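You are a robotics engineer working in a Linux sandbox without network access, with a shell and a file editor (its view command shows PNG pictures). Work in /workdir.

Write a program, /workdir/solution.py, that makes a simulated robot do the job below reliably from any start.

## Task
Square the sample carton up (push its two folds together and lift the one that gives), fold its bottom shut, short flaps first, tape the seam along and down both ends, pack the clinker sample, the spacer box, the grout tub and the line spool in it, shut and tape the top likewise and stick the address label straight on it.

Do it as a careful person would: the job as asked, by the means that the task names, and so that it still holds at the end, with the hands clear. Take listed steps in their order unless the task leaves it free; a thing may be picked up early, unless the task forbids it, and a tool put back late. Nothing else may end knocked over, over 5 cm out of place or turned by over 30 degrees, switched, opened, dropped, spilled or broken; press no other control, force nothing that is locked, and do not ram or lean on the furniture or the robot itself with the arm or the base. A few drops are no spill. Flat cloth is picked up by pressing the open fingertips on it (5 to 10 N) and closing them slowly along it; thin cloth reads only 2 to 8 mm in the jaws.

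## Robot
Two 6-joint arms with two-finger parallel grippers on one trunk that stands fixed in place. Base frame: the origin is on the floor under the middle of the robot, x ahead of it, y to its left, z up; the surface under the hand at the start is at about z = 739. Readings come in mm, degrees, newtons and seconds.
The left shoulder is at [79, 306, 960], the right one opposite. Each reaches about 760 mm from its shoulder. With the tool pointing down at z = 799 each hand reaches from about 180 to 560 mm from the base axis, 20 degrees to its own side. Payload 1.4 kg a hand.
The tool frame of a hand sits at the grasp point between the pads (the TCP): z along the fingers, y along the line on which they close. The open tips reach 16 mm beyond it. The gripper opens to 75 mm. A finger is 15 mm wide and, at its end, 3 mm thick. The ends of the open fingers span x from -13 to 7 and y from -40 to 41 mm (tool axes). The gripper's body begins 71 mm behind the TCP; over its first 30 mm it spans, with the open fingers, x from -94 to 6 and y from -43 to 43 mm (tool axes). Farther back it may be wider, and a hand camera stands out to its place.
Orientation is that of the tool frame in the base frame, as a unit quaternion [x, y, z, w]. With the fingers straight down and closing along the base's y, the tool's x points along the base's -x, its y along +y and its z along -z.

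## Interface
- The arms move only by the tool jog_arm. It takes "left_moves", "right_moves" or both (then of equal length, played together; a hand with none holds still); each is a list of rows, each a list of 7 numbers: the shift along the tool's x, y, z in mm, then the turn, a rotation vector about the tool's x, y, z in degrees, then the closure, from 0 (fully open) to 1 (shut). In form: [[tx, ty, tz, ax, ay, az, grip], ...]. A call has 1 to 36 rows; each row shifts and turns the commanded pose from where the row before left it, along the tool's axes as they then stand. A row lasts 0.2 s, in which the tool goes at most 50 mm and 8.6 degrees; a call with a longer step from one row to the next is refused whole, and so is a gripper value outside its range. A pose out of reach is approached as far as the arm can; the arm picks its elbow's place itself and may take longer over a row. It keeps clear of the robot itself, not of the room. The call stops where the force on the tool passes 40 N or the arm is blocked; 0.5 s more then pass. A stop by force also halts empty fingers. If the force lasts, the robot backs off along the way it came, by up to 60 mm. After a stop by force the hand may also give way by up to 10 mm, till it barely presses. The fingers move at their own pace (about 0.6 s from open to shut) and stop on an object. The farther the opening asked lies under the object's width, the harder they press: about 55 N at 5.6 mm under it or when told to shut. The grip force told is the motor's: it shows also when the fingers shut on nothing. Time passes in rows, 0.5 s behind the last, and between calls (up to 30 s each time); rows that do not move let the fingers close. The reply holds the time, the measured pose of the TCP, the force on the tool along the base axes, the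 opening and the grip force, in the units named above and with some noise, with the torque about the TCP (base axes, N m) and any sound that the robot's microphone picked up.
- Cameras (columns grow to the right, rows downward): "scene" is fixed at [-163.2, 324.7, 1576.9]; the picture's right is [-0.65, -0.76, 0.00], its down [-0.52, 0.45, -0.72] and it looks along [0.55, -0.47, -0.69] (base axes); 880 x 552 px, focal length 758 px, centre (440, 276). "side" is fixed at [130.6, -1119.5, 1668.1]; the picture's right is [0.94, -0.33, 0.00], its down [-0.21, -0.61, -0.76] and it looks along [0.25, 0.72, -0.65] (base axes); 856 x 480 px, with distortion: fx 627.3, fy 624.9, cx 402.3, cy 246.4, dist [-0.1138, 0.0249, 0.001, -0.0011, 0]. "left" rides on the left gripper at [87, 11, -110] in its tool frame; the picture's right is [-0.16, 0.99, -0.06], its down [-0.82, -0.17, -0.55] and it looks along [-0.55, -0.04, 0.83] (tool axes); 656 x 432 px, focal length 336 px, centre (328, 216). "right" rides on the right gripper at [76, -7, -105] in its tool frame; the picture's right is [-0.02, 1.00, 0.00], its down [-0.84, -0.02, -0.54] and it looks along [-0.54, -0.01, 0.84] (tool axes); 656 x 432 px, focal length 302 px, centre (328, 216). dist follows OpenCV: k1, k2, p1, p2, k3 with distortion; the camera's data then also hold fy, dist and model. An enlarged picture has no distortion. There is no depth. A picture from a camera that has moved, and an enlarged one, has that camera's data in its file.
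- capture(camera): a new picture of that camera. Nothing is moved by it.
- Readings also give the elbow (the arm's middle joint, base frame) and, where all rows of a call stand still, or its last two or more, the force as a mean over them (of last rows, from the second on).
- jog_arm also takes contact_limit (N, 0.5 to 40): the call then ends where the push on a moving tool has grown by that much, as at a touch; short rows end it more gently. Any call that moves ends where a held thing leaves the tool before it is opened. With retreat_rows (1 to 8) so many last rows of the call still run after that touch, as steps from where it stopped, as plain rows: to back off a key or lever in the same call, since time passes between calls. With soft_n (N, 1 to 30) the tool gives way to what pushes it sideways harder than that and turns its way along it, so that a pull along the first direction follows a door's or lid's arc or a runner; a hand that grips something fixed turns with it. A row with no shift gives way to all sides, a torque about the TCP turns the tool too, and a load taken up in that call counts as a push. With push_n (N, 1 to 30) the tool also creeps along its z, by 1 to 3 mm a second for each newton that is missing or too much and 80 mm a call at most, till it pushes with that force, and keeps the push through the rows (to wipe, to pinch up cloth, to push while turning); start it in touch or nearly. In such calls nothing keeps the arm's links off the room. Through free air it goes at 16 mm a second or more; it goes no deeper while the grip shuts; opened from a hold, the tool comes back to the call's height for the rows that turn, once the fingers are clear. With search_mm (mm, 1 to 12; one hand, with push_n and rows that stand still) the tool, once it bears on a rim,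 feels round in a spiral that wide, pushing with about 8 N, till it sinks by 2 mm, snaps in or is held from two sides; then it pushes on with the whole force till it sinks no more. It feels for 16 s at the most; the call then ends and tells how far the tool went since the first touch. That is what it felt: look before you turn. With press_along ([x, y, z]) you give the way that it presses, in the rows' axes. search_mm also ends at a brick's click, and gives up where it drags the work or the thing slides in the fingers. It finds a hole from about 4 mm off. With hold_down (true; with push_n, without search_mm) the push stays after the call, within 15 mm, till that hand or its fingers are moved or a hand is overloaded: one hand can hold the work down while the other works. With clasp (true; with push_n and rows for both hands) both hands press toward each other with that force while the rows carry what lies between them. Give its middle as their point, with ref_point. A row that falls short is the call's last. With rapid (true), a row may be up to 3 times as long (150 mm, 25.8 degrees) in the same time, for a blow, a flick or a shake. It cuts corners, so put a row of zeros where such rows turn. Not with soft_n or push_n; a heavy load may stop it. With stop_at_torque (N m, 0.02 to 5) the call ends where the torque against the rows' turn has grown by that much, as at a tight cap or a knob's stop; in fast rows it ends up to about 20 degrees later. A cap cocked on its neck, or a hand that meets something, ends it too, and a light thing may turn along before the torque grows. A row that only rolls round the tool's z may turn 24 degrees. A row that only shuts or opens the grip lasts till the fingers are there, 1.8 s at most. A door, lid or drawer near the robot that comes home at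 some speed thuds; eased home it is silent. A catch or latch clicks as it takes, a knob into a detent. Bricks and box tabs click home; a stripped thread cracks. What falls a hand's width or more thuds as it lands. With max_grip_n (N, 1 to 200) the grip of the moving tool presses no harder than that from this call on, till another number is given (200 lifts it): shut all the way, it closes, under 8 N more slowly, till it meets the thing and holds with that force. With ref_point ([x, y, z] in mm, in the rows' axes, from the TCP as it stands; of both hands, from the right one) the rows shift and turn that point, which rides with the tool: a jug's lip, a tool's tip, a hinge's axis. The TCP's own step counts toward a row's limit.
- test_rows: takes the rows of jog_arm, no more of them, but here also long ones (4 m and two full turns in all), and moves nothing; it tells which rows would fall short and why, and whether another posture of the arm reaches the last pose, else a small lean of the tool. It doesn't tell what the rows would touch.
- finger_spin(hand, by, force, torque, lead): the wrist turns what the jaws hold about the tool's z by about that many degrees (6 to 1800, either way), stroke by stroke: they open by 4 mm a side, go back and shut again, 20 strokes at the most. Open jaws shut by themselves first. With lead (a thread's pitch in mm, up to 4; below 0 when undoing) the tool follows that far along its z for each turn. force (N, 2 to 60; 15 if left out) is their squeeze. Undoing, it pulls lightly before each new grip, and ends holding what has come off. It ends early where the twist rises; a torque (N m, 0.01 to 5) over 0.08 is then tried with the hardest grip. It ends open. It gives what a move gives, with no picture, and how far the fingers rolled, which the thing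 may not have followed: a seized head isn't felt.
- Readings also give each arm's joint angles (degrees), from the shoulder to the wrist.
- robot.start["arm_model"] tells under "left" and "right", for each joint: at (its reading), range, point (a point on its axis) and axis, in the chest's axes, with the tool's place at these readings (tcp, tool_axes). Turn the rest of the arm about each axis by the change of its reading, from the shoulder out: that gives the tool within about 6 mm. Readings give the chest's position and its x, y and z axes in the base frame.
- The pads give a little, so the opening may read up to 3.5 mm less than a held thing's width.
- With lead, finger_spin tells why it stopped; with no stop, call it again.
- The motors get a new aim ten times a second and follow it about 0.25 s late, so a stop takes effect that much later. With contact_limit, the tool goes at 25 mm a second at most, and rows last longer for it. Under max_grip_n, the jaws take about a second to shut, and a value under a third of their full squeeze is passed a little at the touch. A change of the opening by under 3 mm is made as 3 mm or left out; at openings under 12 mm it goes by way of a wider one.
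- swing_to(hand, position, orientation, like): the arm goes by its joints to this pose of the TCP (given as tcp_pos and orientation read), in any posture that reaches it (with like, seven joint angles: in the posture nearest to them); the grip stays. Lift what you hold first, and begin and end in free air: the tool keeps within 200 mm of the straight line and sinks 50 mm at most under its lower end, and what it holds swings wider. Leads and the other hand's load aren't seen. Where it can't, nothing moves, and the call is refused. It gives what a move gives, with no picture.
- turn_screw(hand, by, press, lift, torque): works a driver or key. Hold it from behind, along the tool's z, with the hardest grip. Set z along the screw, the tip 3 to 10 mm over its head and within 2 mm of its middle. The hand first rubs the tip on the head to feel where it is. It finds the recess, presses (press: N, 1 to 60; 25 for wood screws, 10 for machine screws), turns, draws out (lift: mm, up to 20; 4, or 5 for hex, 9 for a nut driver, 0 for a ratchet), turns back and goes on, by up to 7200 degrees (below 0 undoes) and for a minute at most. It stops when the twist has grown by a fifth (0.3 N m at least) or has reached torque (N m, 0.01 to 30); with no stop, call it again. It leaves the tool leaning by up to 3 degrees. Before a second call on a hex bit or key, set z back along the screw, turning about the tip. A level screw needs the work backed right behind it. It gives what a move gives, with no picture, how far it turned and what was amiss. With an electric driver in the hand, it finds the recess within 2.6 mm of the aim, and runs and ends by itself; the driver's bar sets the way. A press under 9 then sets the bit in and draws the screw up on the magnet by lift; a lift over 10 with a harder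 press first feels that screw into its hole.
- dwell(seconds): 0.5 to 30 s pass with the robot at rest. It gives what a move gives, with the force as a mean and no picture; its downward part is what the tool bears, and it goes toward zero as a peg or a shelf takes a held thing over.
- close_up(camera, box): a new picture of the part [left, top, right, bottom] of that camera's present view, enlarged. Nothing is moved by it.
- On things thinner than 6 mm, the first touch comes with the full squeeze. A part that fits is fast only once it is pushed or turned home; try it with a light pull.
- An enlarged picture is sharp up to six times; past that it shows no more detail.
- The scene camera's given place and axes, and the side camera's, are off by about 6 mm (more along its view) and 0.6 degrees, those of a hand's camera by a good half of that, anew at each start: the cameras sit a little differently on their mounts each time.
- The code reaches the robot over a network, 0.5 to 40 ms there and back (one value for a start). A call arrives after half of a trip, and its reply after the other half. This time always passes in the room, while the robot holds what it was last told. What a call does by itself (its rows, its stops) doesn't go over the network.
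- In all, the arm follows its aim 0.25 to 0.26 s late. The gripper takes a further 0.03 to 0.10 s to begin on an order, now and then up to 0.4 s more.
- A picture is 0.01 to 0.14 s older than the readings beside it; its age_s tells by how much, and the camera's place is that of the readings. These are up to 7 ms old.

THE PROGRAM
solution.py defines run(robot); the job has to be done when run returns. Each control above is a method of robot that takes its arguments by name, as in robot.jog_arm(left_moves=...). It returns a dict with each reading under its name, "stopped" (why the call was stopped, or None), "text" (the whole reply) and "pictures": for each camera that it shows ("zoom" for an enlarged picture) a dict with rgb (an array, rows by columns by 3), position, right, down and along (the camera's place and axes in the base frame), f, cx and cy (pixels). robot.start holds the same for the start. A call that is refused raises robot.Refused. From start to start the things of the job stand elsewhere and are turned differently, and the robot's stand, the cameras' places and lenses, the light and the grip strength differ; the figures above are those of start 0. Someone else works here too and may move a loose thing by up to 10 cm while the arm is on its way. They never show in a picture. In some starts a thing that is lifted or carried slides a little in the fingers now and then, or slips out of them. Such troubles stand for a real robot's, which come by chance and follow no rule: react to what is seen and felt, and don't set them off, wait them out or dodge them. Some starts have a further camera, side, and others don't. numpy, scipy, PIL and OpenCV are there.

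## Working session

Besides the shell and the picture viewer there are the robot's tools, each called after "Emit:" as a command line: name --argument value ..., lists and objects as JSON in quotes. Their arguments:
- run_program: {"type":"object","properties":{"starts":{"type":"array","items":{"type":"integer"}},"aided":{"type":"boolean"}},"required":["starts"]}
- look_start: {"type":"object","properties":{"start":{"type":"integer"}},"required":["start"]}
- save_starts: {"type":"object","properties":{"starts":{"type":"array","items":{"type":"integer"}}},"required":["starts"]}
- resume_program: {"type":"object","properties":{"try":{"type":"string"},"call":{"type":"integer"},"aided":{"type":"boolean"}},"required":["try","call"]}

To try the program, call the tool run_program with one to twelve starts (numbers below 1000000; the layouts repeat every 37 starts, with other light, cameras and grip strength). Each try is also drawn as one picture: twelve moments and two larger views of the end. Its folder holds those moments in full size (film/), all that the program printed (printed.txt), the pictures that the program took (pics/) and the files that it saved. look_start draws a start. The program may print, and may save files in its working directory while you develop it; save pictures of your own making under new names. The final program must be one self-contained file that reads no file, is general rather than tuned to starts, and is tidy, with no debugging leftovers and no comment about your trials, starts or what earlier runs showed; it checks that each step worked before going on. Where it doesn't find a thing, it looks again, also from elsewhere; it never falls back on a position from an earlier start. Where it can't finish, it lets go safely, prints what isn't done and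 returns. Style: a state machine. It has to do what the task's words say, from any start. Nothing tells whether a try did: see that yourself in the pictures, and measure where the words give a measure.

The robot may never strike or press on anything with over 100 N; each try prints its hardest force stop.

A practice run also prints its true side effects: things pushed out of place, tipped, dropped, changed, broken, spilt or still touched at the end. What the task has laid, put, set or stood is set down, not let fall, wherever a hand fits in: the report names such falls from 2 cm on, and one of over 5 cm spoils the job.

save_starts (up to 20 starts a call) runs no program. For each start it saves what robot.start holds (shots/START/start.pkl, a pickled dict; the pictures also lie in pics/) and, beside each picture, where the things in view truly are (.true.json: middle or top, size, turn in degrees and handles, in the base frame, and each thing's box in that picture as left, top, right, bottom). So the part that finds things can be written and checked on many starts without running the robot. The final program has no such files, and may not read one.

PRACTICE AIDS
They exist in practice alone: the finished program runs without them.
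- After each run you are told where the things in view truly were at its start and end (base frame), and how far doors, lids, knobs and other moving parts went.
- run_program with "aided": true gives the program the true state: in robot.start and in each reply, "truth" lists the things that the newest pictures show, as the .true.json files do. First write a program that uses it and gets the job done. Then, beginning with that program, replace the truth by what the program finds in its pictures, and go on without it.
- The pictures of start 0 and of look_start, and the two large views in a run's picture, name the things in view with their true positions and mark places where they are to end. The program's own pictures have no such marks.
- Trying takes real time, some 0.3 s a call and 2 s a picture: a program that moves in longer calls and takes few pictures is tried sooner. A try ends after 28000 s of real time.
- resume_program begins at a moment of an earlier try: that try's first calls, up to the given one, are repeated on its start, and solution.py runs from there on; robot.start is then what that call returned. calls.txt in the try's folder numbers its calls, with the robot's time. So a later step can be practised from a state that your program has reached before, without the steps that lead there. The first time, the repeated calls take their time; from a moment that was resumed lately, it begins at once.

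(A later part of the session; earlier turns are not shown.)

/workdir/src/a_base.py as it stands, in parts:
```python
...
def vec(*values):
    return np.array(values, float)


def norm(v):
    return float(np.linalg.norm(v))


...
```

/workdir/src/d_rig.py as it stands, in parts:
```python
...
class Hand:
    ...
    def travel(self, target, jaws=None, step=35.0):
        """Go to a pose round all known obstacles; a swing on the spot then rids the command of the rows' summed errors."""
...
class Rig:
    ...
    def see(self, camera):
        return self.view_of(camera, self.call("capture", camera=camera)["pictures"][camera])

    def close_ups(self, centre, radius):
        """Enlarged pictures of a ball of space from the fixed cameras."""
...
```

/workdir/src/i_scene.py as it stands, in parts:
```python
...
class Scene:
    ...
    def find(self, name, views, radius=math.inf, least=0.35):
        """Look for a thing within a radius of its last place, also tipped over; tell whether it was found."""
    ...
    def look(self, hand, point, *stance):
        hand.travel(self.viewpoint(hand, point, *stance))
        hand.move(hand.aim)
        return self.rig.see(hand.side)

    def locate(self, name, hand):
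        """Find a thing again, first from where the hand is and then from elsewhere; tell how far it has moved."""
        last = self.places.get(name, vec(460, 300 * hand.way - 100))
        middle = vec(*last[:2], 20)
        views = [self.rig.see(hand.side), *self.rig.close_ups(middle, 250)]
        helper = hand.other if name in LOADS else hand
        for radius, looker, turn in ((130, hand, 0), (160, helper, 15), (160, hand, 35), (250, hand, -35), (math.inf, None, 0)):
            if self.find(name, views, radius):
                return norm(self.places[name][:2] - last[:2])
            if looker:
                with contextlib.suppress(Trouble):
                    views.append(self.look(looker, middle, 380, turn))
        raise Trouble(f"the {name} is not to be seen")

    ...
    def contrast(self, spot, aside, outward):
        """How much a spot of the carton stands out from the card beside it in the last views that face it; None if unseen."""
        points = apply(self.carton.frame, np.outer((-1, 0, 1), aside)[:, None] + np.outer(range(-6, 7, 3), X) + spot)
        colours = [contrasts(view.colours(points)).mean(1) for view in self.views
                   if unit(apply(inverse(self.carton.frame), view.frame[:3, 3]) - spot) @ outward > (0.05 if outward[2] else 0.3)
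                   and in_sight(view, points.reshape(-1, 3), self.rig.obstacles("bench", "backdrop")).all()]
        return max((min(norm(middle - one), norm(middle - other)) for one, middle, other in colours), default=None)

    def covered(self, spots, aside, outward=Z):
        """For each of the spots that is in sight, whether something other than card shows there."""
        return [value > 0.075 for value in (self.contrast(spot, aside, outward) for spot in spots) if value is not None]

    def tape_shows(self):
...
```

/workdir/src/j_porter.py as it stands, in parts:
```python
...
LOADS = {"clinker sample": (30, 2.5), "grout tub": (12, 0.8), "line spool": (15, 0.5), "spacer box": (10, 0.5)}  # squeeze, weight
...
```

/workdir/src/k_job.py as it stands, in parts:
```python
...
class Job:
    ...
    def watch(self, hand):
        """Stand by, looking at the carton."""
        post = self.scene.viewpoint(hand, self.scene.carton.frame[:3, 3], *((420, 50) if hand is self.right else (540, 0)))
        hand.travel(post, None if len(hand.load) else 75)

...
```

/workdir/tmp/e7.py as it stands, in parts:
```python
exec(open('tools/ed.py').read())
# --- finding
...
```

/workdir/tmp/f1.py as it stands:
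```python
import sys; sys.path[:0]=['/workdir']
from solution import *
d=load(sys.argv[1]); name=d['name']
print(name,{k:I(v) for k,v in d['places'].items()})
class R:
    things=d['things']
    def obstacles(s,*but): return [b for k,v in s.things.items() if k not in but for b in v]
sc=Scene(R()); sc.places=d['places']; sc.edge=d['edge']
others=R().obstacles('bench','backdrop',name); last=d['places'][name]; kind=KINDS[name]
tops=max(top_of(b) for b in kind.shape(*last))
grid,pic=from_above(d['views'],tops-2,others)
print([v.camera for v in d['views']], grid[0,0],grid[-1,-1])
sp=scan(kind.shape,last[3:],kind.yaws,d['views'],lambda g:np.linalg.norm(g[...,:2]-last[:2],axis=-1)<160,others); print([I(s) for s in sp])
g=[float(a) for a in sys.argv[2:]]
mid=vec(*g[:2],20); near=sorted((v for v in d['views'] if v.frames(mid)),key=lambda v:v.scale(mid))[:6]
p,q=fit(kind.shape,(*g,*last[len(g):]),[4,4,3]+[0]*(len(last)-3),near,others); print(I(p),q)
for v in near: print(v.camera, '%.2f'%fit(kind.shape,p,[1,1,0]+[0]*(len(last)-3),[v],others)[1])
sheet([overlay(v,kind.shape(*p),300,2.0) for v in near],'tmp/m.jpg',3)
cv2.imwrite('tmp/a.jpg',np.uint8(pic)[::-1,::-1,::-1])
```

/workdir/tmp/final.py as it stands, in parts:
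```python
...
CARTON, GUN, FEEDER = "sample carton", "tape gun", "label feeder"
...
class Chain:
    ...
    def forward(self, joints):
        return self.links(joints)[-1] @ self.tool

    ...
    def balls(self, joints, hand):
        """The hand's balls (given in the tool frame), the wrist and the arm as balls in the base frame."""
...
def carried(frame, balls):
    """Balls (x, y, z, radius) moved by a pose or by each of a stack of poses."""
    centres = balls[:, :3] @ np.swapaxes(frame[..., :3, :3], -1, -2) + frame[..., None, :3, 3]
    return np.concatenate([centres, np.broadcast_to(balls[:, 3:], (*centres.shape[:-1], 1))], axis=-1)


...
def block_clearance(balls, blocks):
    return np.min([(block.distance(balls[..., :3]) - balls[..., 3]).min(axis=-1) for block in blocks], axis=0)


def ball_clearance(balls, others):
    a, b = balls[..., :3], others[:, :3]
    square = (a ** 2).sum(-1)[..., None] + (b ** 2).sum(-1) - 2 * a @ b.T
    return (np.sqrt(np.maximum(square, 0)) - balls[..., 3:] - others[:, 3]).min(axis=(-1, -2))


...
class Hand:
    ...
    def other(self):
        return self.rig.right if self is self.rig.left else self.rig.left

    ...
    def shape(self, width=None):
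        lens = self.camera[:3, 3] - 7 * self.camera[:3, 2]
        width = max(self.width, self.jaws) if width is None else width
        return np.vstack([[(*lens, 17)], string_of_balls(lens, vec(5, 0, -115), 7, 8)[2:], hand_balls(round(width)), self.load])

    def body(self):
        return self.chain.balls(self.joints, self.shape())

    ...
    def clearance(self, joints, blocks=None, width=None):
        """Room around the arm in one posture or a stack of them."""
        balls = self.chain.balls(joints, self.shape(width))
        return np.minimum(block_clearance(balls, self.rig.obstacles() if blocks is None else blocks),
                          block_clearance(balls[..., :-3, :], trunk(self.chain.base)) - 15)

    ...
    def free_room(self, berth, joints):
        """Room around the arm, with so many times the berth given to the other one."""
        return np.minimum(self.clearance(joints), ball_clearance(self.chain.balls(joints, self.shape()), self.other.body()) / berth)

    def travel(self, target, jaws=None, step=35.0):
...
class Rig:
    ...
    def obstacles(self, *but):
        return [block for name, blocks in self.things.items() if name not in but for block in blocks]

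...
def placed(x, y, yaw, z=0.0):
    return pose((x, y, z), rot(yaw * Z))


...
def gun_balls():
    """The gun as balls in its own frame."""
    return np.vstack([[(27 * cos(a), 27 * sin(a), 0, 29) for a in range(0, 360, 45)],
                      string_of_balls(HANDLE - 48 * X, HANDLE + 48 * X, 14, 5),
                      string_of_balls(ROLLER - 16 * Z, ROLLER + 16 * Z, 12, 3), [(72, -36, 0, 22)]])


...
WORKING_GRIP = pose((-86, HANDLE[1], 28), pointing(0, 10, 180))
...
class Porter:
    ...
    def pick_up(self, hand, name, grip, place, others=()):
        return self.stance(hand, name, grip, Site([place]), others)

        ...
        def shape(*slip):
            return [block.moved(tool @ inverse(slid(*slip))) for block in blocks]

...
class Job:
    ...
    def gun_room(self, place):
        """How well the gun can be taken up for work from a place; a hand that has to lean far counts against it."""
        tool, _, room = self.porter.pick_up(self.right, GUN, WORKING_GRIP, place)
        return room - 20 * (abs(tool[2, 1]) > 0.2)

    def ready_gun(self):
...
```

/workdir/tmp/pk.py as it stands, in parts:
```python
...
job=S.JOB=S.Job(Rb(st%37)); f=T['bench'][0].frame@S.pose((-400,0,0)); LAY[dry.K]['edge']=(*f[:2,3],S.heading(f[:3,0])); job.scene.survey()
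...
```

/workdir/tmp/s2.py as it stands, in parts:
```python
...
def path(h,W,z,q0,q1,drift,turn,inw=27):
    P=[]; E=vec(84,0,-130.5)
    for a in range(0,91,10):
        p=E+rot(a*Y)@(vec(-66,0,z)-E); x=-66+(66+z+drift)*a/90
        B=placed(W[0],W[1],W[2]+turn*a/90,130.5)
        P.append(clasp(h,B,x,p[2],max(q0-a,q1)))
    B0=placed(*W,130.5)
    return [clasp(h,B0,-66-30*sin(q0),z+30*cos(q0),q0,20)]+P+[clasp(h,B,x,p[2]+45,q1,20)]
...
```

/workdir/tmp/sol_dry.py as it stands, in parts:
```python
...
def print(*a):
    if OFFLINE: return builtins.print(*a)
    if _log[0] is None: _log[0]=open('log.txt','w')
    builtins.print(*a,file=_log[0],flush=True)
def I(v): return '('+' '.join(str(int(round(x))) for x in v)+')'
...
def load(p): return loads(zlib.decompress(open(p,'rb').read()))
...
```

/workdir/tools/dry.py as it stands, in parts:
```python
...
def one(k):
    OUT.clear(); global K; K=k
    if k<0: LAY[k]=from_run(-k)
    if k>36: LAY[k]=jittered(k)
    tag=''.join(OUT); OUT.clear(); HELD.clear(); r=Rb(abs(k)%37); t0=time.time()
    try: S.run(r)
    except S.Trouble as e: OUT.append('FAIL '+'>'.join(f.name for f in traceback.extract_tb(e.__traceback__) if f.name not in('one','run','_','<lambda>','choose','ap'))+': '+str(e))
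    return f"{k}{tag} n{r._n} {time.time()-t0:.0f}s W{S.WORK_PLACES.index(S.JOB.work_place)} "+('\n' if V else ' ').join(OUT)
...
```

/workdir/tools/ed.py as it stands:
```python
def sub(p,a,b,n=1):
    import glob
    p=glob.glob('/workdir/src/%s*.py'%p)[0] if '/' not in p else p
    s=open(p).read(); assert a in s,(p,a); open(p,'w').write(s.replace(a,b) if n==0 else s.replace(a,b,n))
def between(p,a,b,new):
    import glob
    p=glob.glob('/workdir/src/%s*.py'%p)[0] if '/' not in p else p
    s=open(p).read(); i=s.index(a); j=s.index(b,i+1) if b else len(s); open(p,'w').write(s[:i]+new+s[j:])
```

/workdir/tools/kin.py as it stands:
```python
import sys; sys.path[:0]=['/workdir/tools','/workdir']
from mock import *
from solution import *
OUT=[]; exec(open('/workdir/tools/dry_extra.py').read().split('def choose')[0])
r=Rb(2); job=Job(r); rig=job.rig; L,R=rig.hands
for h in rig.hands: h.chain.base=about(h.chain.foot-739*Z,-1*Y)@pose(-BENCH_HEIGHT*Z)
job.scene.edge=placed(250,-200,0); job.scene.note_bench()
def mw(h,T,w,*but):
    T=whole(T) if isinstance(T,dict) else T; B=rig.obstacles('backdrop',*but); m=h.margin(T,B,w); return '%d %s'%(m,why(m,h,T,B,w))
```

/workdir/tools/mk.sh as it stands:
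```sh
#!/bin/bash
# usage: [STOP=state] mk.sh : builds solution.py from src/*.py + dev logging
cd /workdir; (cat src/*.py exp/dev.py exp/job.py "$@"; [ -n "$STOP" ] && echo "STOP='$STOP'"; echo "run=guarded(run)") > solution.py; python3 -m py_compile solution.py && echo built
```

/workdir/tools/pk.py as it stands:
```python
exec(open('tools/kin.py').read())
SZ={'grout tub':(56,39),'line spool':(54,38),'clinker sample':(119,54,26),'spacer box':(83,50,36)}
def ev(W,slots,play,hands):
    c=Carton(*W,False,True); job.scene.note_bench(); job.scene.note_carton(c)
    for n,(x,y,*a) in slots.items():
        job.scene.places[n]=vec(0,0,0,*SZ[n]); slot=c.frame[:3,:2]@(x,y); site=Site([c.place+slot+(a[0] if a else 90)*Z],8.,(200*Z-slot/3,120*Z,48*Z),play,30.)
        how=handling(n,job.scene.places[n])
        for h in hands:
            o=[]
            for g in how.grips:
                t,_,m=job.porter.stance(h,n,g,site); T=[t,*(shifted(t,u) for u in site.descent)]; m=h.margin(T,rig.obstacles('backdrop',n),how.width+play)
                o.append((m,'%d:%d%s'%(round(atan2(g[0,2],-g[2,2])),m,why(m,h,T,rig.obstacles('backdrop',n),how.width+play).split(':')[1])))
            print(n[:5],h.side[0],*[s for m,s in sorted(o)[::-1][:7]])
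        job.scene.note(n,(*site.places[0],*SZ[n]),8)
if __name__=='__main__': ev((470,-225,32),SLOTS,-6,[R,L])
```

```bash
cd /workdir && grep -n -B12 -A22 "held thing left" runs/110_start272/log.txt | cut -c1-170; ls runs/110_start272/f*.pkl | head -3; echo; grep -n -m1 -B32 -A12 "the tape does not lie" runs/110_start278/log.txt | cut -c1-170; grep "^  tape" runs/110_start278/log.txt runs/110_start282/log.txt
```

```text
82-  1105 track (472 -225 35) W88 (72 68 -8 -8) q0.52 | true 
83-1105 READY_GUN
84-1105 FOLD_SHORT
85-1105 FOLD_LONG
86-1154 HOLD_SHUT
87-  1158 track (470 -223 36) W86 (90 90 90 90) q0.48 | true 
88-  1179 track (470 -225 37) W86 (90 90 89 90) q0.36 | true 
89-1179 TAPE
90-  1185 find tape gun (431 -553 20) q0.66 err (0 0 0)
91-  miss tape gun right (0 0) q0.71
92-  down 0 (0 0 0) open 24
93-  at tape>travel>jog
94:Trouble in trying to shut and tape the top: stopped in row 14 (right hand): the held thing left the tool; the commanded pose is now the measured one
95-1196 RECOVER
96-  1203 find tape gun (528 -501 66) q0.33 err (0 0 0)
97-  1209 find tape gun (528 -501 66) q0.34 err (0 0 0)
98-  1215 find tape gun (528 -501 66) q0.33 err (0 0 0)
99-  1221 find tape gun (528 -501 66) q0.34 err (0 0 0)
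100-  1227 find tape gun (528 -501 66) q0.34 err (0 0 0)
101-  at recover>let_go>break_off>locate
102-Trouble in trying to shut and tape the top: the tape gun is not to be seen
103-1227 RECOVER
104-  1243 track (469 -222 36) W86 (90 90 89 88) q0.33 | true 
105-1243 REALIGN
106-  1271 track (468 -225 35) W86 (92 91 55 55) q0.43 | true 
107-1271 READY_GUN
108-1271 FOLD_SHORT
109-1271 FOLD_LONG
110-1322 HOLD_SHUT
111-  1326 track (468 -225 35) W86 (90 90 90 90) q0.48 | true 
112-  1347 track (469 -228 36) W86 (90 90 89 91) q0.34 | true 
113-1347 TAPE
114-  1355 find tape gun (528 -501 66) q0.32 err (0 0 0)
115-  1361 find tape gun (528 -501 66) q0.30 err (0 0 0)
116-  1367 find tape gun (528 -501 66) q0.32 err (0 0 0)
runs/110_start272/f26.pkl
runs/110_start272/f27.pkl
runs/110_start272/f28.pkl

70-984 PACK
71-  997 find spacer box (449 96 121) q0.59 err (0 0 0)
72-  miss spacer box right (0 0) q0.59
73-  down 0 (-2 1 0) open 17
74-  1033 track (473 -224 33) W93 (-4 5 -8 -9) q0.40 | true 
75-1033 READY_GUN
76-1033 FOLD_SHORT
77-  1069 track (468 -223 35) W88 (-1 69 -8 -8) q0.51 | true 
78-1069 REALIGN
79-  1097 track (467 -223 34) W88 (-2 69 -8 -7) q0.52 | true 
80-1097 READY_GUN
81-1097 FOLD_SHORT
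82-  1133 track (471 -223 36) W88 (68 67 -8 -8) q0.53 | true 
83-1133 REALIGN
84-  1161 track (468 -222 34) W88 (70 68 -8 -8) q0.52 | true 
85-1161 READY_GUN
86-1161 FOLD_SHORT
87-1161 FOLD_LONG
88-1210 HOLD_SHUT
89-  1214 track (468 -222 35) W87 (90 90 90 90) q0.45 | true 
90-  1235 track (468 -222 35) W87 (90 90 91 91) q0.39 | true 
91-1235 TAPE
92-  1241 find tape gun (436 -537 34) q0.70 err (0 0 0)
93-  miss tape gun right (0 1) q0.71
94-  down 0 (0 -1 1) open 24
95-  1263 track (467 -223 35) W87 (90 90 90 90) q0.42 | true 
96-  slip tape gun (-1 0 2 0 3 0) q0.48 true centre 
97-  slip tape gun (-2 -1 1 0 2 0) q0.53 true centre 
98-1335 CHECK_TAPE
99-  1355 track (467 -223 35) W87 (90 90 90 90) q0.37 | true 
100-  tape 9999999999999 3222223344677 (True, True, False)
101-  at check_tape
102:Trouble in trying to shut and tape the top: the tape does not lie along the seam and down both ends
103-1355 RECOVER
104-  1371 track (467 -222 35) W87 (91 90 92 93) q0.38 | true 
105-1371 READY_GUN
106-1371 FOLD_SHORT
107-1371 HOLD_SHUT
108-  1375 track (467 -223 35) W87 (90 90 90 91) q0.38 | true 
109-  1396 track (467 -224 35) W87 (90 90 78 90) q0.36 | true 
110-1396 TAPE
111-  1404 find tape gun (436 -537 34) q0.69 err (0 0 0)
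112-  miss tape gun right (0 0) q0.70
113-  down 0 (-1 0 0) open 24
114-  1424 track (467 -223 35) W87 (90 90 90 90) q0.36 | true 
runs/110_start278/log.txt:  tape 9999999999911 4334444454000 (True, True, True)
runs/110_start278/log.txt:  tape 9999999999999 3222223344677 (True, True, False)
runs/110_start278/log.txt:  tape 9999999999999 3322222345777 (True, True, False)
runs/110_start278/log.txt:  tape 9999999999999 4322223345777 (True, True, False)
runs/110_start278/log.txt:  tape 9999999999999 3222222344767 (True, True, False)
runs/110_start278/log.txt:  tape 9999999999999 3222233345777 (True, True, False)
runs/110_start278/log.txt:  tape 9999999999999 4322223355777 (True, True, False)
runs/110_start278/log.txt:  tape 9999999999999 4222223345777 (True, True, False)
runs/110_start282/log.txt:  tape 999999999940- 9999999999300 (True, True, True)
runs/110_start282/log.txt:  tape 99999999----- 9999999999999 (True, True, True)
```

```bash
cd /workdir && python3 tmp/f1.py runs/110_start272/f30.pkl 485 -575 56 | tail -12; cp tmp/m.jpg tmp/g.jpg; sed -n 205,215p src/d_rig.py; ls runs/110_start278/pics | sed -n '1,400p' | grep -E '^13(3[5-9]|4[0-9])' | tr '\n' ' '; grep -n "^134[0-2]\b" runs/110_start278/calls.txt | cut -c1-100;  ls runs/110_start278/pics | tail -3
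```

```text
tape gun {'sample carton': '(428 -200 -10)', 'label feeder': '(588 127 -13)', 'tape gun': '(528 -501 66 0)', 'spare roll': '(443 -735 0 105 48)', 'crayon pack': '(556 290 9 156 63 22)', 'grout tub': '(497 -294 123 55 36)', 'line spool': '(463 -144 123 56 38)', 'spacer box': '(504 -218 124 75 46 34)', 'clinker sample': '(432 -220 123 116 52 24)'}
['right', 'scene', 'side', 'right', 'right', 'right', 'right'] [ 170. -900.   53.] [798. 458.  53.]
['(482 -572 60)']
(481 -566 57 0) 0.34905502
right 0.45
scene 0.27
right 0.34
right 0.36
right 0.31
side 0.27
                for back, up in ((60, 20), (45, 45), (0, 70), (60, 0), (25, 10), (0, 25))]
        if self.clearance(self.joints) < 25:
            self.move(choose(ways, lambda way: self.margin([way]), "draw back", least=-60), step=10)


class Rig:
    """Both arms, the cameras and the things (name: blocks) that the arms have to keep off."""

    def __init__(self, robot):
        self.robot = robot
        self.left, self.right = self.hands = [Hand(self, side, robot.start) for side in SIDES]
1340:1340 1517.6 s jog_arm
1341:1341 1517.6 s capture
1342:1342 1517.7 s test_rows
991_zoom.png
992_zoom.json
992_zoom.png
```

View /workdir/tmp/g.jpg

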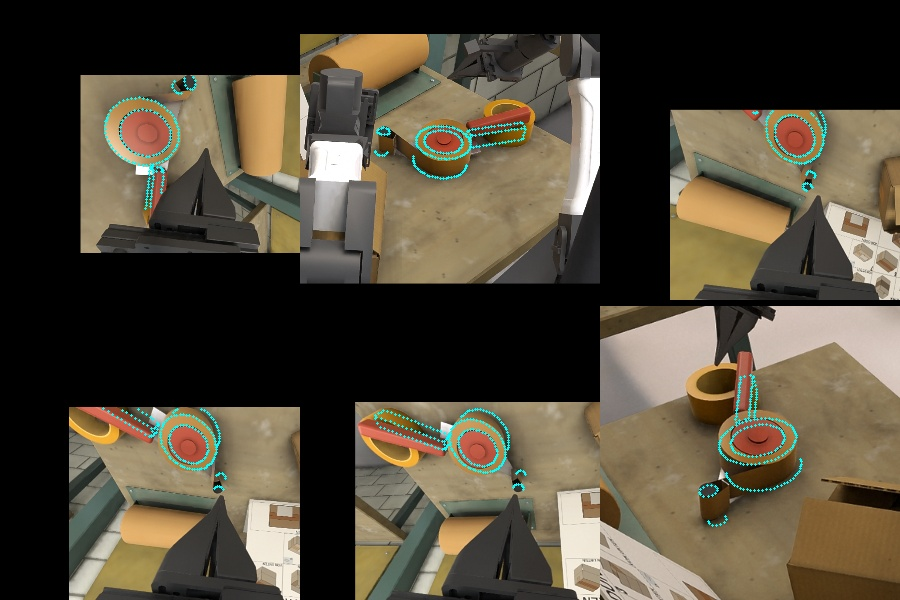

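```bash
cd /workdir && sed -n 1,58p src/b_arm.py; grep -E "^(83[0-9]|84[0-6]) " runs/110_start274/trace.txt | cut -c1-200 | tail -5; grep -n "def covered" -B12 -A10 src/i_scene.py >/dev/null; python3 - <<'EOF'
import glob,json,re,cv2,numpy as np
r='runs/110_start278'
n=0; idx={}
for l in open(r+'/calls.txt'):
    p=l.split()
    if p[-1] in('capture','close_up'): n+=1; idx[int(p[0])]=n
print(idx[1341], len(glob.glob(r+'/pics/*.png')), n)
print(sorted(glob.glob(r+'/pics/*_right.png'),key=lambda s:int(s.split('/')[-1].split('_')[0]))[-8:])
EOF
grep -n "1355 track" -c runs/110_start278/log.txt; grep -c "track\|slip" <(sed -n 1,99p runs/110_start278/log.txt); ls runs/110_start278/*.pkl | tr '\n' ' ' | sed 's/runs.110_start278.//g'
```

```text
# ---------------------------------------------------------------- arm model

class Chain:
    """Kinematics of one arm: a turntable, three parallel pitch joints, a wrist yaw and a roll."""

    USED = [0, 1, 3, 4, 5, 6]
    STIFFNESS = vec(78, 75, 75, 9.5, 9.5, 9.5)
    MASS = vec(0, 1.47, 0.98, 0.47, 0.4, 0.7)

    def __init__(self, model, chest):
        self.base = np.eye(4)
        self.at = np.array(model["at"])[self.USED]
        self.range = np.array(model["range"])[self.USED]
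        self.point = np.array(model["point"])[self.USED] + chest
        self.axis = unit(np.array(model["axis"])[self.USED])
        self.tool = pose(np.array(model["tcp"]) + chest,
                         Rotation.from_matrix(np.array(model["tool_axes"]).T).as_matrix())
        upright = vec(0, 0, 90, 90, 90, 0)
        links = self.links(upright)
        self.tool = links[-1] @ self.tool
        self.point = np.array([apply(link, p) for link, p in zip(links, self.point)])
        self.axis = np.array([link[:3, :3] @ a for link, a in zip(links, self.axis)])
        self.at = upright
        self.foot = self.point[0]
        wrist = vec(self.point[5][0], self.foot[1], self.point[4][2])
        self.wrist_in_tool = apply(inverse(self.tool), wrist)
        self.wrist_drop = self.point[3][2] - wrist[2]
        upper, fore = self.point[2] - self.point[1], self.point[3] - self.point[2]
        self.upper, self.fore = norm(upper), norm(fore)
        self.fore_lean = atan2(fore[0], fore[2])
        self.sense = np.sign([self.axis[0][2], self.axis[4][0], self.axis[5][2]])
        self.centre = np.array([self.foot, self.point[1] + upper / 2, self.point[2] + fore / 2,
                                wrist + vec(30, 0, 15), wrist, apply(self.tool, (-36, 0, -95))])

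    def links(self, joints):
        """The motion of each link from the reference posture, for one posture or a stack of them."""
        change = np.radians(np.asarray(joints) - self.at)
        out, total = [], self.base
        for k, (point, axis) in enumerate(zip(self.point, self.axis)):
            twist = np.zeros((4, 4))
            twist[:3, :3] = [[0, -axis[2], axis[1]], [axis[2], 0, -axis[0]], [-axis[1], axis[0], 0]]
            twist[:3, 3] = -twist[:3, :3] @ point
            angle = change[..., k, None, None]
            total = total @ (np.eye(4) + np.sin(angle) * twist + (1 - np.cos(angle)) * (twist @ twist))
            out.append(total)
        return out

    def forward(self, joints):
        return self.links(joints)[-1] @ self.tool

    def skeleton(self, joints):
        """The joints' axes, a point on each and the links' centres of mass."""
        links = np.array(self.links(joints))
        turned = [np.einsum("kij,kj->ki", links[:, :3, :3], v) for v in (self.axis, self.point, self.centre)]
        return turned[0], turned[1] + links[:, :3, 3], turned[2] + links[:, :3, 3]

835 <genexpr><travel R(-89 404 155)e(0 -1 -1)f(0 0 1)w75.0   | (78 16 90 54 112 52)(78 16 90 54 113 52)
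838 <genexpr><look R(-90 404 155)e(-1 -1 -1)f(0 0 0)w75.0   | (78 16 90 54 112 52)(78 16 90 54 113 52)
841 <genexpr><back_off R(-89 404 154)e(1 0 0)f(1 1 0)w75.0   | (78 16 90 54 112 52)(78 16 90 55 113 52)
843 <genexpr><back_off L(78 518 158)e(1 0 1)f(0 0 0)w75.0   | (-5 -22 124 65 62 -71)(-4 -22 124 65 62 -71)
845 <genexpr><travel L(-32 262 299)e(0 0 -1)f(0 1 0)w75.0   | (51 14 59 73 90 0)(51 14 59 73 89 0)
205 418 414
['runs/110_start278/pics/2267_right.png', 'runs/110_start278/pics/2270_right.png', 'runs/110_start278/pics/2289_right.png', 'runs/110_start278/pics/2293_right.png', 'runs/110_start278/pics/2340_right.png', 'runs/110_start278/pics/2368_right.png', 'runs/110_start278/pics/2378_right.png', 'runs/110_start278/pics/2394_right.png']
1
30
p01.pkl p02.pkl p03.pkl p04.pkl p05.pkl p06.pkl p07.pkl p08.pkl p09.pkl p10.pkl p13.pkl p14.pkl p15.pkl p16.pkl p17.pkl p18.pkl p19.pkl p20.pkl p21.pkl p22.pkl p23.pkl p24.pkl p25.pkl p26.pkl p27.pkl p30.pkl p31.pkl p32.pkl p33.pkl p34.pkl p37.pkl p38.pkl p39.pkl p40.pkl p41.pkl p44.pkl p45.pkl p46.pkl p47.pkl p48.pkl p51.pkl p52.pkl p53.pkl p54.pkl p55.pkl p58.pkl p59.pkl p60.pkl p61.pkl p62.pkl p65.pkl p66.pkl p67.pkl p68.pkl p69.pkl p72.pkl p73.pkl 
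```

```bash
cd /workdir && python3 - <<'EOF'
import glob,json,cv2,numpy as np
r='runs/110_start278'
P=sorted(glob.glob(r+'/pics/*_right.png'),key=lambda s:int(s.split('/')[-1].split('_')[0]))
sel=[]
for p in P:
    j=json.load(open(p[:-4]+'.json')); 
    k=[k for k in j if 'pos' in k][0]; a=[k for k in j if 'along' in k or 'look' in k][0]
    pos=np.array(j[k]); al=np.array(j[a])
    if al[1]>0.45 and pos[1]<-380: sel.append(p); print(p,pos.round(),al.round(2))
ims=[cv2.imread(p)[60:380,130:530] for p in (sel[0],sel[1],sel[-1])]
cv2.imwrite('tmp/m.jpg',np.hstack(ims))
EOF
```

```text
runs/110_start278/pics/116_right.png [ 401. -446. 1122.] [ 0.37  0.49 -0.79]
runs/110_start278/pics/234_right.png [ 291. -513. 1037.] [ 0.42  0.84 -0.34]
runs/110_start278/pics/321_right.png [ 274. -385. 1113.] [ 0.66  0.68 -0.33]
runs/110_start278/pics/325_right.png [ 274. -385. 1113.] [ 0.66  0.68 -0.33]
runs/110_start278/pics/366_right.png [ 182. -450. 1073.] [ 0.76  0.64 -0.08]
runs/110_start278/pics/395_right.png [ 182. -450. 1073.] [ 0.76  0.64 -0.08]
runs/110_start278/pics/434_right.png [ 183. -449. 1072.] [ 0.75  0.65 -0.09]
runs/110_start278/pics/471_right.png [ 182. -449. 1073.] [ 0.76  0.65 -0.09]
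runs/110_start278/pics/500_right.png [ 182. -450. 1074.] [ 0.76  0.64 -0.09]
runs/110_start278/pics/537_right.png [ 182. -450. 1073.] [ 0.76  0.64 -0.09]
runs/110_start278/pics/616_right.png [ 184. -448. 1074.] [ 0.75  0.66 -0.09]
runs/110_start278/pics/732_right.png [ 418. -546.  988.] [ 0.42  0.91 -0.01]
runs/110_start278/pics/742_right.png [ 184. -449. 1073.] [ 0.75  0.65 -0.09]
runs/110_start278/pics/779_right.png [ 238. -398. 1114.] [ 0.67  0.67 -0.33]
runs/110_start278/pics/783_right.png [ 238. -398. 1114.] [ 0.67  0.67 -0.33]
runs/110_start278/pics/818_right.png [ 235. -411. 1084.] [ 0.72  0.61 -0.32]
runs/110_start278/pics/858_right.png [ 238. -411. 1084.] [ 0.72  0.61 -0.33]
runs/110_start278/pics/1122_right.png [ 236. -410. 1084.] [ 0.72  0.61 -0.33]
runs/110_start278/pics/1150_right.png [ 235. -412. 1084.] [ 0.72  0.61 -0.32]
runs/110_start278/pics/1186_right.png [ 232. -411. 1083.] [ 0.72  0.61 -0.33]
runs/110_start278/pics/1215_right.png [ 234. -411. 1083.] [ 0.72  0.61 -0.33]
runs/110_start278/pics/1290_right.png [ 233. -410. 1085.] [ 0.72  0.62 -0.33]
runs/110_start278/pics/1372_right.png [ 438. -384. 1060.] [0.66 0.58 0.47]
runs/110_start278/pics/1402_right.png [ 409. -542.  908.] [ 0.47  0.88 -0.  ]
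runs/110_start278/pics/1412_right.png [ 232. -410. 1084.] [ 0.72  0.62 -0.33]
runs/110_start278/pics/1428_right.png [ 231. -410. 1083.] [ 0.72  0.62 -0.33]
runs/110_start278/pics/1432_right.png [ 231. -410. 1083.] [ 0.72  0.62 -0.33]
runs/110_start278/pics/1454_right.png [ 233. -411. 1084.] [ 0.72  0.62 -0.33]
runs/110_start278/pics/1563_right.png [ 409. -543.  907.] [ 0.47  0.88 -0.  ]
runs/110_start278/pics/1574_right.png [ 231. -411. 1084.] [ 0.72  0.61 -0.32]
runs/110_start278/pics/1590_right.png [ 232. -411. 1084.] [ 0.72  0.62 -0.33]
runs/110_start278/pics/1594_right.png [ 232. -411. 1084.] [ 0.72  0.62 -0.33]
runs/110_start278/pics/1615_right.png [ 235. -410. 1083.] [ 0.72  0.62 -0.33]
runs/110_start278/pics/1700_right.png [ 439. -384. 1061.] [0.66 0.58 0.47]
runs/110_start278/pics/1725_right.png [ 410. -543.  907.] [ 0.46  0.89 -0.  ]
runs/110_start278/pics/1735_right.png [ 233. -411. 1083.] [ 0.72  0.62 -0.32]
runs/110_start278/pics/1751_right.png [ 232. -410. 1084.] [ 0.72  0.62 -0.32]
runs/110_start278/pics/1755_right.png [ 232. -410. 1084.] [ 0.72  0.62 -0.32]
runs/110_start278/pics/1778_right.png [ 232. -410. 1084.] [ 0.72  0.61 -0.33]
runs/110_start278/pics/1861_right.png [ 437. -385. 1063.] [0.67 0.59 0.45]
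runs/110_start278/pics/1888_right.png [ 409. -542.  908.] [ 0.47  0.88 -0.  ]
runs/110_start278/pics/1898_right.png [ 232. -410. 1083.] [ 0.72  0.61 -0.33]
runs/110_start278/pics/1914_right.png [ 232. -410. 1084.] [ 0.72  0.61 -0.33]
runs/110_start278/pics/1918_right.png [ 232. -410. 1084.] [ 0.72  0.61 -0.33]
runs/110_start278/pics/1939_right.png [ 233. -410. 1084.] [ 0.72  0.61 -0.33]
runs/110_start278/pics/2019_right.png [ 442. -380. 1053.] [0.64 0.57 0.51]
runs/110_start278/pics/2045_right.png [ 409. -541.  908.] [ 0.47  0.88 -0.01]
runs/110_start278/pics/2055_right.png [ 233. -410. 1084.] [ 0.72  0.61 -0.33]
runs/110_start278/pics/2071_right.png [ 232. -410. 1084.] [ 0.72  0.61 -0.33]
runs/110_start278/pics/2075_right.png [ 232. -410. 1084.] [ 0.72  0.61 -0.33]
runs/110_start278/pics/2096_right.png [ 233. -411. 1085.] [ 0.72  0.61 -0.33]
runs/110_start278/pics/2184_right.png [ 439. -381. 1054.] [0.64 0.57 0.51]
runs/110_start278/pics/2209_right.png [ 409. -541.  908.] [ 0.47  0.88 -0.01]
runs/110_start278/pics/2219_right.png [ 233. -410. 1083.] [ 0.72  0.62 -0.32]
runs/110_start278/pics/2235_right.png [ 233. -410. 1083.] [ 0.72  0.62 -0.33]
runs/110_start278/pics/2239_right.png [ 233. -410. 1083.] [ 0.72  0.62 -0.33]
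runs/110_start278/pics/2261_right.png [ 233. -411. 1084.] [ 0.72  0.61 -0.33]
runs/110_start278/pics/2340_right.png [ 442. -382. 1052.] [0.64 0.57 0.51]
runs/110_start278/pics/2368_right.png [ 409. -542.  908.] [ 0.47  0.89 -0.  ]
runs/110_start278/pics/2378_right.png [ 232. -410. 1083.] [ 0.72  0.61 -0.33]
runs/110_start278/pics/2394_right.png [ 231. -411. 1084.] [ 0.72  0.61 -0.33]
```

View /workdir/tmp/m.jpg

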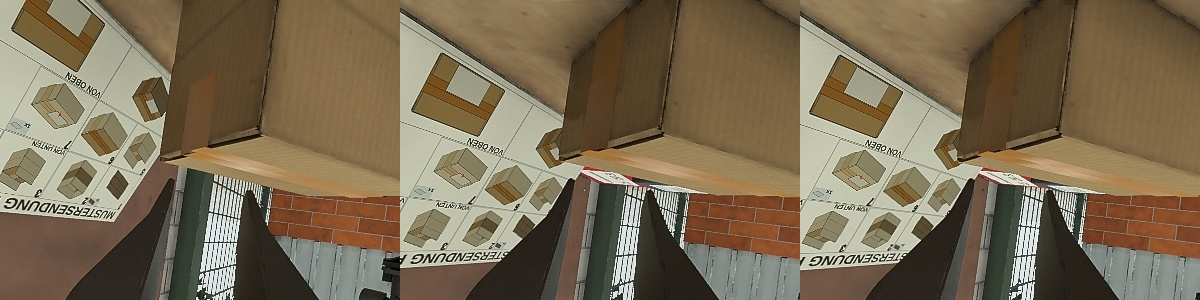

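```bash
cd /workdir && python3 - <<'EOF'
import cv2,numpy as np
r='runs/110_start278/pics/'
ims=[cv2.imread(r+p+'_right.png')[0:300,130:530] for p in ('732','1402','2368')]
cv2.imwrite('tmp/m.jpg',np.hstack(ims))
EOF
```

```text
(no output)
```

View /workdir/tmp/m.jpg

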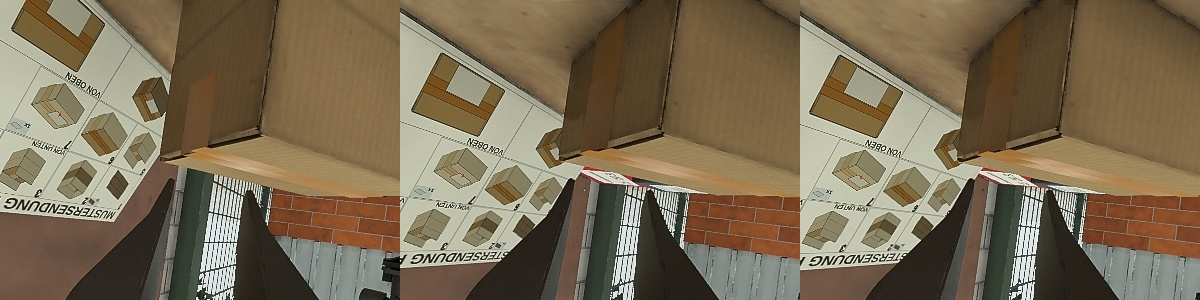

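```bash
cd /workdir && for f in runs/{095,096,097,099,102,110}_start*/log.txt; do grep -m1 "^  tape" $f; done | awk '{a[substr($2,13,1)]++; b[substr($3,13,1)]++; c[substr($3,4,1)]++; d[substr($2,4,1)]++} END{for(k in a)printf "Lbare %s:%d  ",k,a[k]; print ""; for(k in b)printf "Rbare %s:%d  ",k,b[k]; print ""; for(k in c)printf "Rtape %s:%d  ",k,c[k]; print "";for(k in d)printf "Ltape %s:%d  ",k,d[k]; print ""}'
cat > tmp/e9.py <<'EOF'
exec(open('tools/ed.py').read())
sub('i_s','''        views = [self.rig.see(hand.side), *self.rig.close_ups(middle, 250)]
        helper = hand.other if name in LOADS else hand
''','''        looks, helper = [self.rig.see(hand.side)], hand.other if name in LOADS else hand
''')
sub('i_s','''            if self.find(name, views, radius):
                return norm(self.places[name][:2] - last[:2])
''','''            views = [*(looks[1:] or looks), *self.rig.close_ups(middle, 250)]
            if self.find(name, views, radius) or not looker and self.find(name, views, 160, 0.27):
                return norm(self.places[name][:2] - last[:2])
''')
sub('i_s','views.append(self.look(looker, middle, 380, turn))','looks.append(self.look(looker, middle, 380, turn))')
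sub('i_s','''        return [value > 0.075 for value in (self.contrast(spot, aside, outward) for spot in spots) if value is not None]
''','''        values = (self.contrast(spot, aside, outward) for spot in spots)
        return [value > (0.075 if outward[2] else 0.045) for value in values if value is not None]
''')
sub('i_s','whether something other than card shows there."""','whether something other than card shows there; walls may lie in shade."""')
sub('b_a','''    def skeleton(self, joints):
''','''    def outreach(self, joints):
        """How far the wrist is ahead of the turntable's axis, for one posture or a stack of them."""
        links = self.links(joints)
        return (np.linalg.inv(links[0]) @ links[5] @ self.tool @ (*self.wrist_in_tool, 1))[..., 0] - self.foot[0]

    def skeleton(self, joints):
''')
EOF
python3 tmp/e9.py && tools/mk.sh && cat > tmp/r1.py <<'EOF'
import sys; sys.path[:0]=['/workdir']
exec(open('tmp/pk.py').read().split('\n\n')[0]) if 0 else None
EOF
cat tmp/pk.py
```

```text
Lbare -:11  Lbare 0:37  Lbare 1:17  Lbare 2:1  
Rbare -:6  Rbare 0:40  Rbare 1:17  Rbare 2:3  
Rtape -:1  Rtape 3:2  Rtape 4:13  Rtape 5:13  Rtape 6:6  Rtape 7:1  Rtape 8:2  Rtape 9:28  
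Ltape 0:1  Ltape 8:1  Ltape 9:64  
built
# state at the last saved track of a run -> dry run from a given step: pk.py RUNDIR step
import sys; sys.path[:0]=['/workdir/tools','/workdir']
a=sys.argv[1:]; sys.argv=sys.argv[:1]
import dry, glob; from dry import S,Rb,LAY,OUT
st=int(a[0].split('start')[1]); dry.K=st%37
D=S.load(sorted(glob.glob(a[0]+'/p*.pkl'))[-1]); T=D['things']
job=S.JOB=S.Job(Rb(st%37)); f=T['bench'][0].frame@S.pose((-400,0,0)); LAY[dry.K]['edge']=(*f[:2,3],S.heading(f[:3,0])); job.scene.survey()
for n,B in T.items():
    f=B[0].frame
    if n in S.KINDS and n!=S.CARTON: job.scene.note(n,S.vec(*f[:2,3],S.heading(f[:3,0]),*[0]*(n==S.GUN),*({5:2*B[0].half[1:],6:2*B[0].half}.get(len(LAY[dry.K][n]),()))))
job.scene.note_carton(D['carton']); job.work_place=min(S.WORK_PLACES,key=lambda w:S.norm(D['carton'].place-w)); job.gun_home=LAY[dry.K][S.GUN]; job.flaps_apart=True
job.to_do=list(S.STEPS[int(a[1]):]); job.survey=job.decide
for x in a[2:]: exec(x)
try: job.run()
except (S.Trouble,S.Halt) as e: print('FAIL',e)
print(*OUT)
```

```bash
cd /workdir && cat > tmp/st.py <<'EOF'
h=job.right
h.travel(h.chain.forward(S.vec(78,16,90,54,112,52)),75); job.left.travel(job.left.chain.forward(S.vec(51,14,59,73,90,0)),75)
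old=S.route
def rt(chain,a,b,*r):
    w=old(chain,a,b,*r)
    print('route',S.I(a),S.I(b),None if w is None else (len(w),S.I(chain.outreach(w)[::4]))); return w
S.route=rt
try: job.watch(h); print('ok')
except S.Trouble as t: print('T',t)
sys.exit()
EOF
python3 tmp/pk.py runs/110_start274 3 "$(cat tmp/st.py)" 2>&1 | tail -8 | cut -c1-250
```

```text
route (78 16 90 54 112 52) (-13 -14 108 67 68 -45) (82, '(362 326 290 253 206 151 90 25 -40 -104 -141 -103 -64 -24 16 55 92 129 163 194 222)')
T the right hand cannot reach [ 171. -200.  492.]
```

```bash
cd /workdir && cat > tmp/e10.py <<'EOF'
exec(open('tools/ed.py').read())
sub('d_r','''        """Room around the arm, with so many times the berth given to the other one."""
        return np.minimum(self.clearance(joints), ball_clearance(self.chain.balls(joints, self.shape()), self.other.body()) / berth)
''','''        """Room around the arm, with so many times the berth given to the other one; the wrist has to stay ahead of the foot."""
        apart = ball_clearance(self.chain.balls(joints, self.shape()), self.other.body())
        return np.min([self.clearance(joints), apart / berth, self.chain.outreach(joints) - 10], axis=0)
''')
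sub('k_j','''        """How well the gun can be taken up for work from a place; a hand that has to lean far counts against it."""
        tool, _, room = self.porter.pick_up(self.right, GUN, WORKING_GRIP, place)
        return room - 20 * (abs(tool[2, 1]) > 0.2)
''','''        """How well the gun can be taken up for work from a place: it should lie on nothing else, and the hand not lean far."""
        tool, _, room = self.porter.pick_up(self.right, GUN, WORKING_GRIP, place)
        propped = block_clearance(carried(placed(*place, 29), gun_balls()), self.rig.obstacles("bench", "backdrop", GUN)) < -8
        return room - 20 * (propped or abs(tool[2, 1]) > 0.2)
''')
EOF
python3 tmp/e10.py && tools/mk.sh && python3 tmp/pk.py runs/110_start274 3 "$(cat tmp/st.py)" 2>&1 | tail -3 | cut -c1-250; cat exp/unhook.py; cat exp/drop.py; cat tools/mk.sh tools/final.py
```

```text
built
route (78 16 90 54 112 52) (-13 -14 108 67 68 -45) (69, '(362 326 287 247 205 163 154 156 158 161 162 164 166 168 169 177 204 228)')
ok

def run(robot):
    global JOB
    now=robot.dwell(seconds=0.5); st=dict(now,**ARM); st['pictures']={c:robot.capture(camera=c)['pictures'][c] for c in('left','right','scene')}
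    class R:
        start=st; _n=0; Refused=robot.Refused
        def __getattr__(s,k): return getattr(robot,k)
    JOB=job=Job(R()); job.scene.edge=placed(230,-200,3); job.scene.note_bench(); job.scene.note_carton(Carton(476,-214,32,False,True,90,(90,)*4))
    job.left.jaws=job.right.jaws=0
    for h,up in((job.left,28),(job.right,0)):
        h.aim=Aim(shifted(h.tool,up*Z),np.zeros(6)); h.command=h.command_for(h.readings_for(h.aim.tool),h.aim)
    tip=apply(job.left.tool,TIP)-9*Z; mv=Hand.move
    def move(h,*T,**k):
        for t in T:
            a=h.aim.tool
            for s in (.25,.5,.75,1):
                mv(h,blend(a,as_aim(t).tool,s),**k); c={x['name']:x for x in robot.capture(camera='scene').get('truth',[])}.get('sample carton',{})
                builtins.print(h.side,I(apply(h.tool,TIP)),'pitch %.0f'%np.degrees(np.arccos(-h.tool[2,2])),I(h.force),c.get('centre'),c.get('tilt'),c.get('yaw'))
    Hand.move=move; job.unhook(tip)
ARM={"arm_model": {"left": {"at": [-26.9, 5.29, 0.0, 93.11, 81.09, 90.66, -26.76], "range": [[-148.0, 173.0], [-88.0, 118.0], [0.0, 0.0], [2.0, 175.0], [-88.0, 88.0], [2.0, 178.0], [-118.0, 118.0]], "point": [[60.0, 300.0, -40.9], [77.8, 309.0, 0.0], [77.8, 309.0, 0.0], [99.5, 320.0, 262.9], [323.5, 433.7, 286.5], [359.3, 451.9, 212.8], [324.2, 434.5, 177.2]], "axis": [[0.0, 0.0, -1.0], [-0.4525, 0.8918, 0.0], [0.0, 0.0, 0.0], [-0.4525, 0.8918, 0.0], [-0.4525, 0.8918, 0.0], [0.8917, 0.4525, 0.0089], [-0.0027, -0.0143, 0.9999]], "slides": [False, False, False, False, False, False, False], "tcp": [280.5, 436.3, 46.1], "tool_axes": [[-1.0, -0.0025, -0.0027], [-0.0025, 0.9999, 0.0143], [0.0027, 0.0143, -0.9999]]}, "right": {"at": [25.17, 5.82, 0.0, 95.66, 78.52, 89.8, 25.27], "range": [[-148.0, 173.0], [-88.0, 118.0], [0.0, 0.0], [2.0, 175.0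], [-88.0, 88.0], [2.0, 178.0], [-118.0, 118.0]], "point": [[60.0, -300.0, -40.9], [78.1, -291.5, 0.0], [78.1, -291.5, 0.0], [102.3, -280.1, 262.6], [330.4, -172.9, 272.7], [366.2, -156.1, 198.7], [330.4, -172.8, 163.4]], "axis": [[0.0, 0.0, 1.0], [-0.4252, 0.9051, 0.0], [0.0, 0.0, 0.0], [-0.4252, 0.9051, 0.0], [-0.4252, 0.9051, 0.0], [-0.9051, -0.4252, -0.0001], [-0.0014, 0.0032, -1.0]], "slides": [False, False, False, False, False, False, False], "tcp": [286.2, -172.3, 32.5], "tool_axes": [[-1.0, 0.0018, 0.0014], [0.0018, 1.0, 0.0032], [-0.0014, 0.0032, -1.0]]}}, "chest position": [-0.0, -0.2, 959.9]}

# dev: let the gun fall in various ways and see it recovered
DROPS=[]
def _dec(self,old=Job.decide):
    if self.scene.places[GUN][3]: return self.lay_gun
    return self.ready_gun if self.to_do[0].startswith('drop') else self.tidy
Job.decide=_dec
def _sv(self,old=Job.survey):
    self.to_do[1:]=['drop %d'%k for k in range(6)]+['put the tape gun back']; out=old(self); self.scene.rig.things[CARTON]=self.scene.carton.blocks(); return out
Job.survey=_sv
def drop(self):
    k=int(self.to_do[0][-1]); del self.to_do[0]
    if k==5: return self.tidy
    R=self.right; t=self.porter.take(self.porter.approach(GUN, lambda: self.porter.plan(GUN, [R], Site([self.scene.places[GUN]]), [WORKING_GRIP])))
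    p=self.scene.places[GUN]; roll,yaws=[(90,(0,-20,20,-40)),(0,(60,45,30)),(30,(-70,-50,-30)),(90,(40,20,0)),(0,(120,90,-110,-90))][k]
    for yaw in yaws:
        T=placed(p[0],p[1],p[2]+yaw,70 if roll==90 else 90)@pose(axes=rot(roll*X))@pose(-29*Z)@t.grip
        if R.margin([T,shifted(T,70*Z)],self.rig.obstacles('backdrop'))>0: break
    else: T=R.aim.tool; roll=yaw='none'
    print('DROP',k,roll,yaw,I(p)); R.travel(shifted(T,70*Z)); R.move(T,step=10); R.grip(60,hold=3); R.move(T@pose(-60*Z),shifted(T@pose(-60*Z),70*Z),step=10); R.grip(0,hold=3)
    return self.recover
Job.fold_short=drop
#!/bin/bash
# usage: [STOP=state] mk.sh : builds solution.py from src/*.py + dev logging
cd /workdir; (cat src/*.py exp/dev.py exp/job.py "$@"; [ -n "$STOP" ] && echo "STOP='$STOP'"; echo "run=guarded(run)") > solution.py; python3 -m py_compile solution.py && echo built
# builds the clean program: final.py [target]  (default solution.py)
import glob,re,sys
text=''.join(open(f).read() for f in sorted(glob.glob('/workdir/src/*.py')))
dev=re.compile(r"^\s*(probe\(self|seen_(slip|label|push)\(|print\('  |self\.quality = )")
text=''.join(l for l in text.splitlines(True) if not dev.match(l))
text+='\n\ndef run(robot):\n    Job(robot).run()\n'
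compile(text,'solution.py','exec')
open(sys.argv[1] if sys.argv[1:] else '/workdir/solution.py','w').write(text); print(len(text.splitlines()),'lines')
```

```bash
cd /workdir && timeout 400 python3 tmp/pk.py runs/110_start272 7 "job.scene.note(S.GUN,(481,-566,57,0))" 2>&1 | tail -30 | cut -c1-400
```

```text
[0] R:gun/10 R:gun/0 R:gun/0
```

```bash
cd /workdir && timeout 420 python3 -u tools/dry.py 13 15 25 30 2>&1 | tail -8 | cut -c1-250; python3 tools/final.py tmp/clean.py; python3 -m pyflakes tmp/clean.py 2>&1 | head; grep -nE "\bI\(|probe|seen_|TRUTH|OFFLINE" tmp/clean.py | head; python3 - <<'EOF'
import ast,builtins,symtable
src=open('/workdir/tmp/clean.py').read(); t=ast.parse(src)
top=symtable.symtable(src,'c','exec'); G={s.get_name() for s in top.get_symbols() if s.is_assigned() or s.is_imported() or s.is_namespace()}
def walk(tb):
    for s in tb.get_symbols():
        if s.is_global() and s.is_referenced() and s.get_name() not in G and not hasattr(builtins,s.get_name()): print('undefined',tb.get_name(),s.get_name())
    for c in tb.get_children(): walk(c)
walk(top)
loads={n.id for n in ast.walk(t) if isinstance(n,ast.Name) and isinstance(n.ctx,ast.Load)}|{n.attr for n in ast.walk(t) if isinstance(n,ast.Attribute) and isinstance(n.ctx,ast.Load)}
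print('unused globals',G-loads)
print('unused defs',[n.name for n in ast.walk(t) if isinstance(n,ast.FunctionDef) and n.name not in loads and not n.name.startswith('__')])
print('unused attrs',{n.attr for n in ast.walk(t) if isinstance(n,ast.Attribute) and isinstance(n.ctx,ast.Store)}-loads)
for f in ast.walk(t):
    if isinstance(f,ast.FunctionDef):
        L={n.id for n in ast.walk(f) if isinstance(n,ast.Name) and isinstance(n.ctx,ast.Load)}; S={n.id for n in ast.walk(f) if isinstance(n,ast.Name) and isinstance(n.ctx,ast.Store)}|{a.arg for a in f.args.args}
        if S-L-{'_','self'}: print('unused local',f.name,S-L-{'_','self'})
print(max(map(len,src.splitlines())))
EOF
head -32 tmp/clean.py
```

```text
13 n523 43s W0 sq 0/35/0 0/16/-36 R:gun/0 R:gun/0 R:tub [7] R:spo [4] R:sam L:box [3] R:box R:gun/0 R:gun/0
15 n534 75s W0 (-9 -54 0) R:gun/15 sq 0/48/24 0/16/-36 R:gun/5 R:tub [7] R:spo L:sam [4] R:sam [2] R:box R:gun/5 R:gun/5
25 n551 75s W1 (2 -5 9) L:spo sq 0/35/-12 0/16/-12 R:gun/0 R:gun/0 R:tub [6] R:spo [1] R:sam L:box [2] R:box R:gun/0 R:gun/0
30 n569 88s W2 (-57 7 -32) L:sam sq 25/48/-36 0/16/-24 R:gun/0 R:gun/0 R:tub R:spo L:sam [4] R:sam L:box [5] R:box R:gun/0 R:gun/0
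2673 lines
python3.13: No module named pyflakes
unused globals set()
unused defs []
unused attrs {'__doc__'}
145
"""Make up a flat carton, pack it, tape it shut and label it, with two arms.

The state machine is the class Job at the end of the file. It rests on
  Rig     the arms and cameras: moves that allow for the soft joints and keep off all that is known,
  Scene   the things, found by fitting their shapes to the pictures of all cameras,
  Porter  taking loose things up and setting them down.
Lengths are in mm, angles in degrees and forces in newtons. Poses are 4 x 4 matrices in the work frame,
which is the base frame levelled on the bench, with z = 0 on its top.
"""

import collections
import contextlib
import functools
import itertools
import math

import cv2
import numpy as np
from scipy import ndimage, sparse, spatial
from scipy.spatial.transform import Rotation

X, Y, Z = np.eye(3)
SIDES = ("left", "right")
BENCH_HEIGHT = 739.0
CARTON, GUN, FEEDER = "sample carton", "tape gun", "label feeder"


class Trouble(Exception):
    """A step did not work out."""


class Hindrance(Trouble):
```

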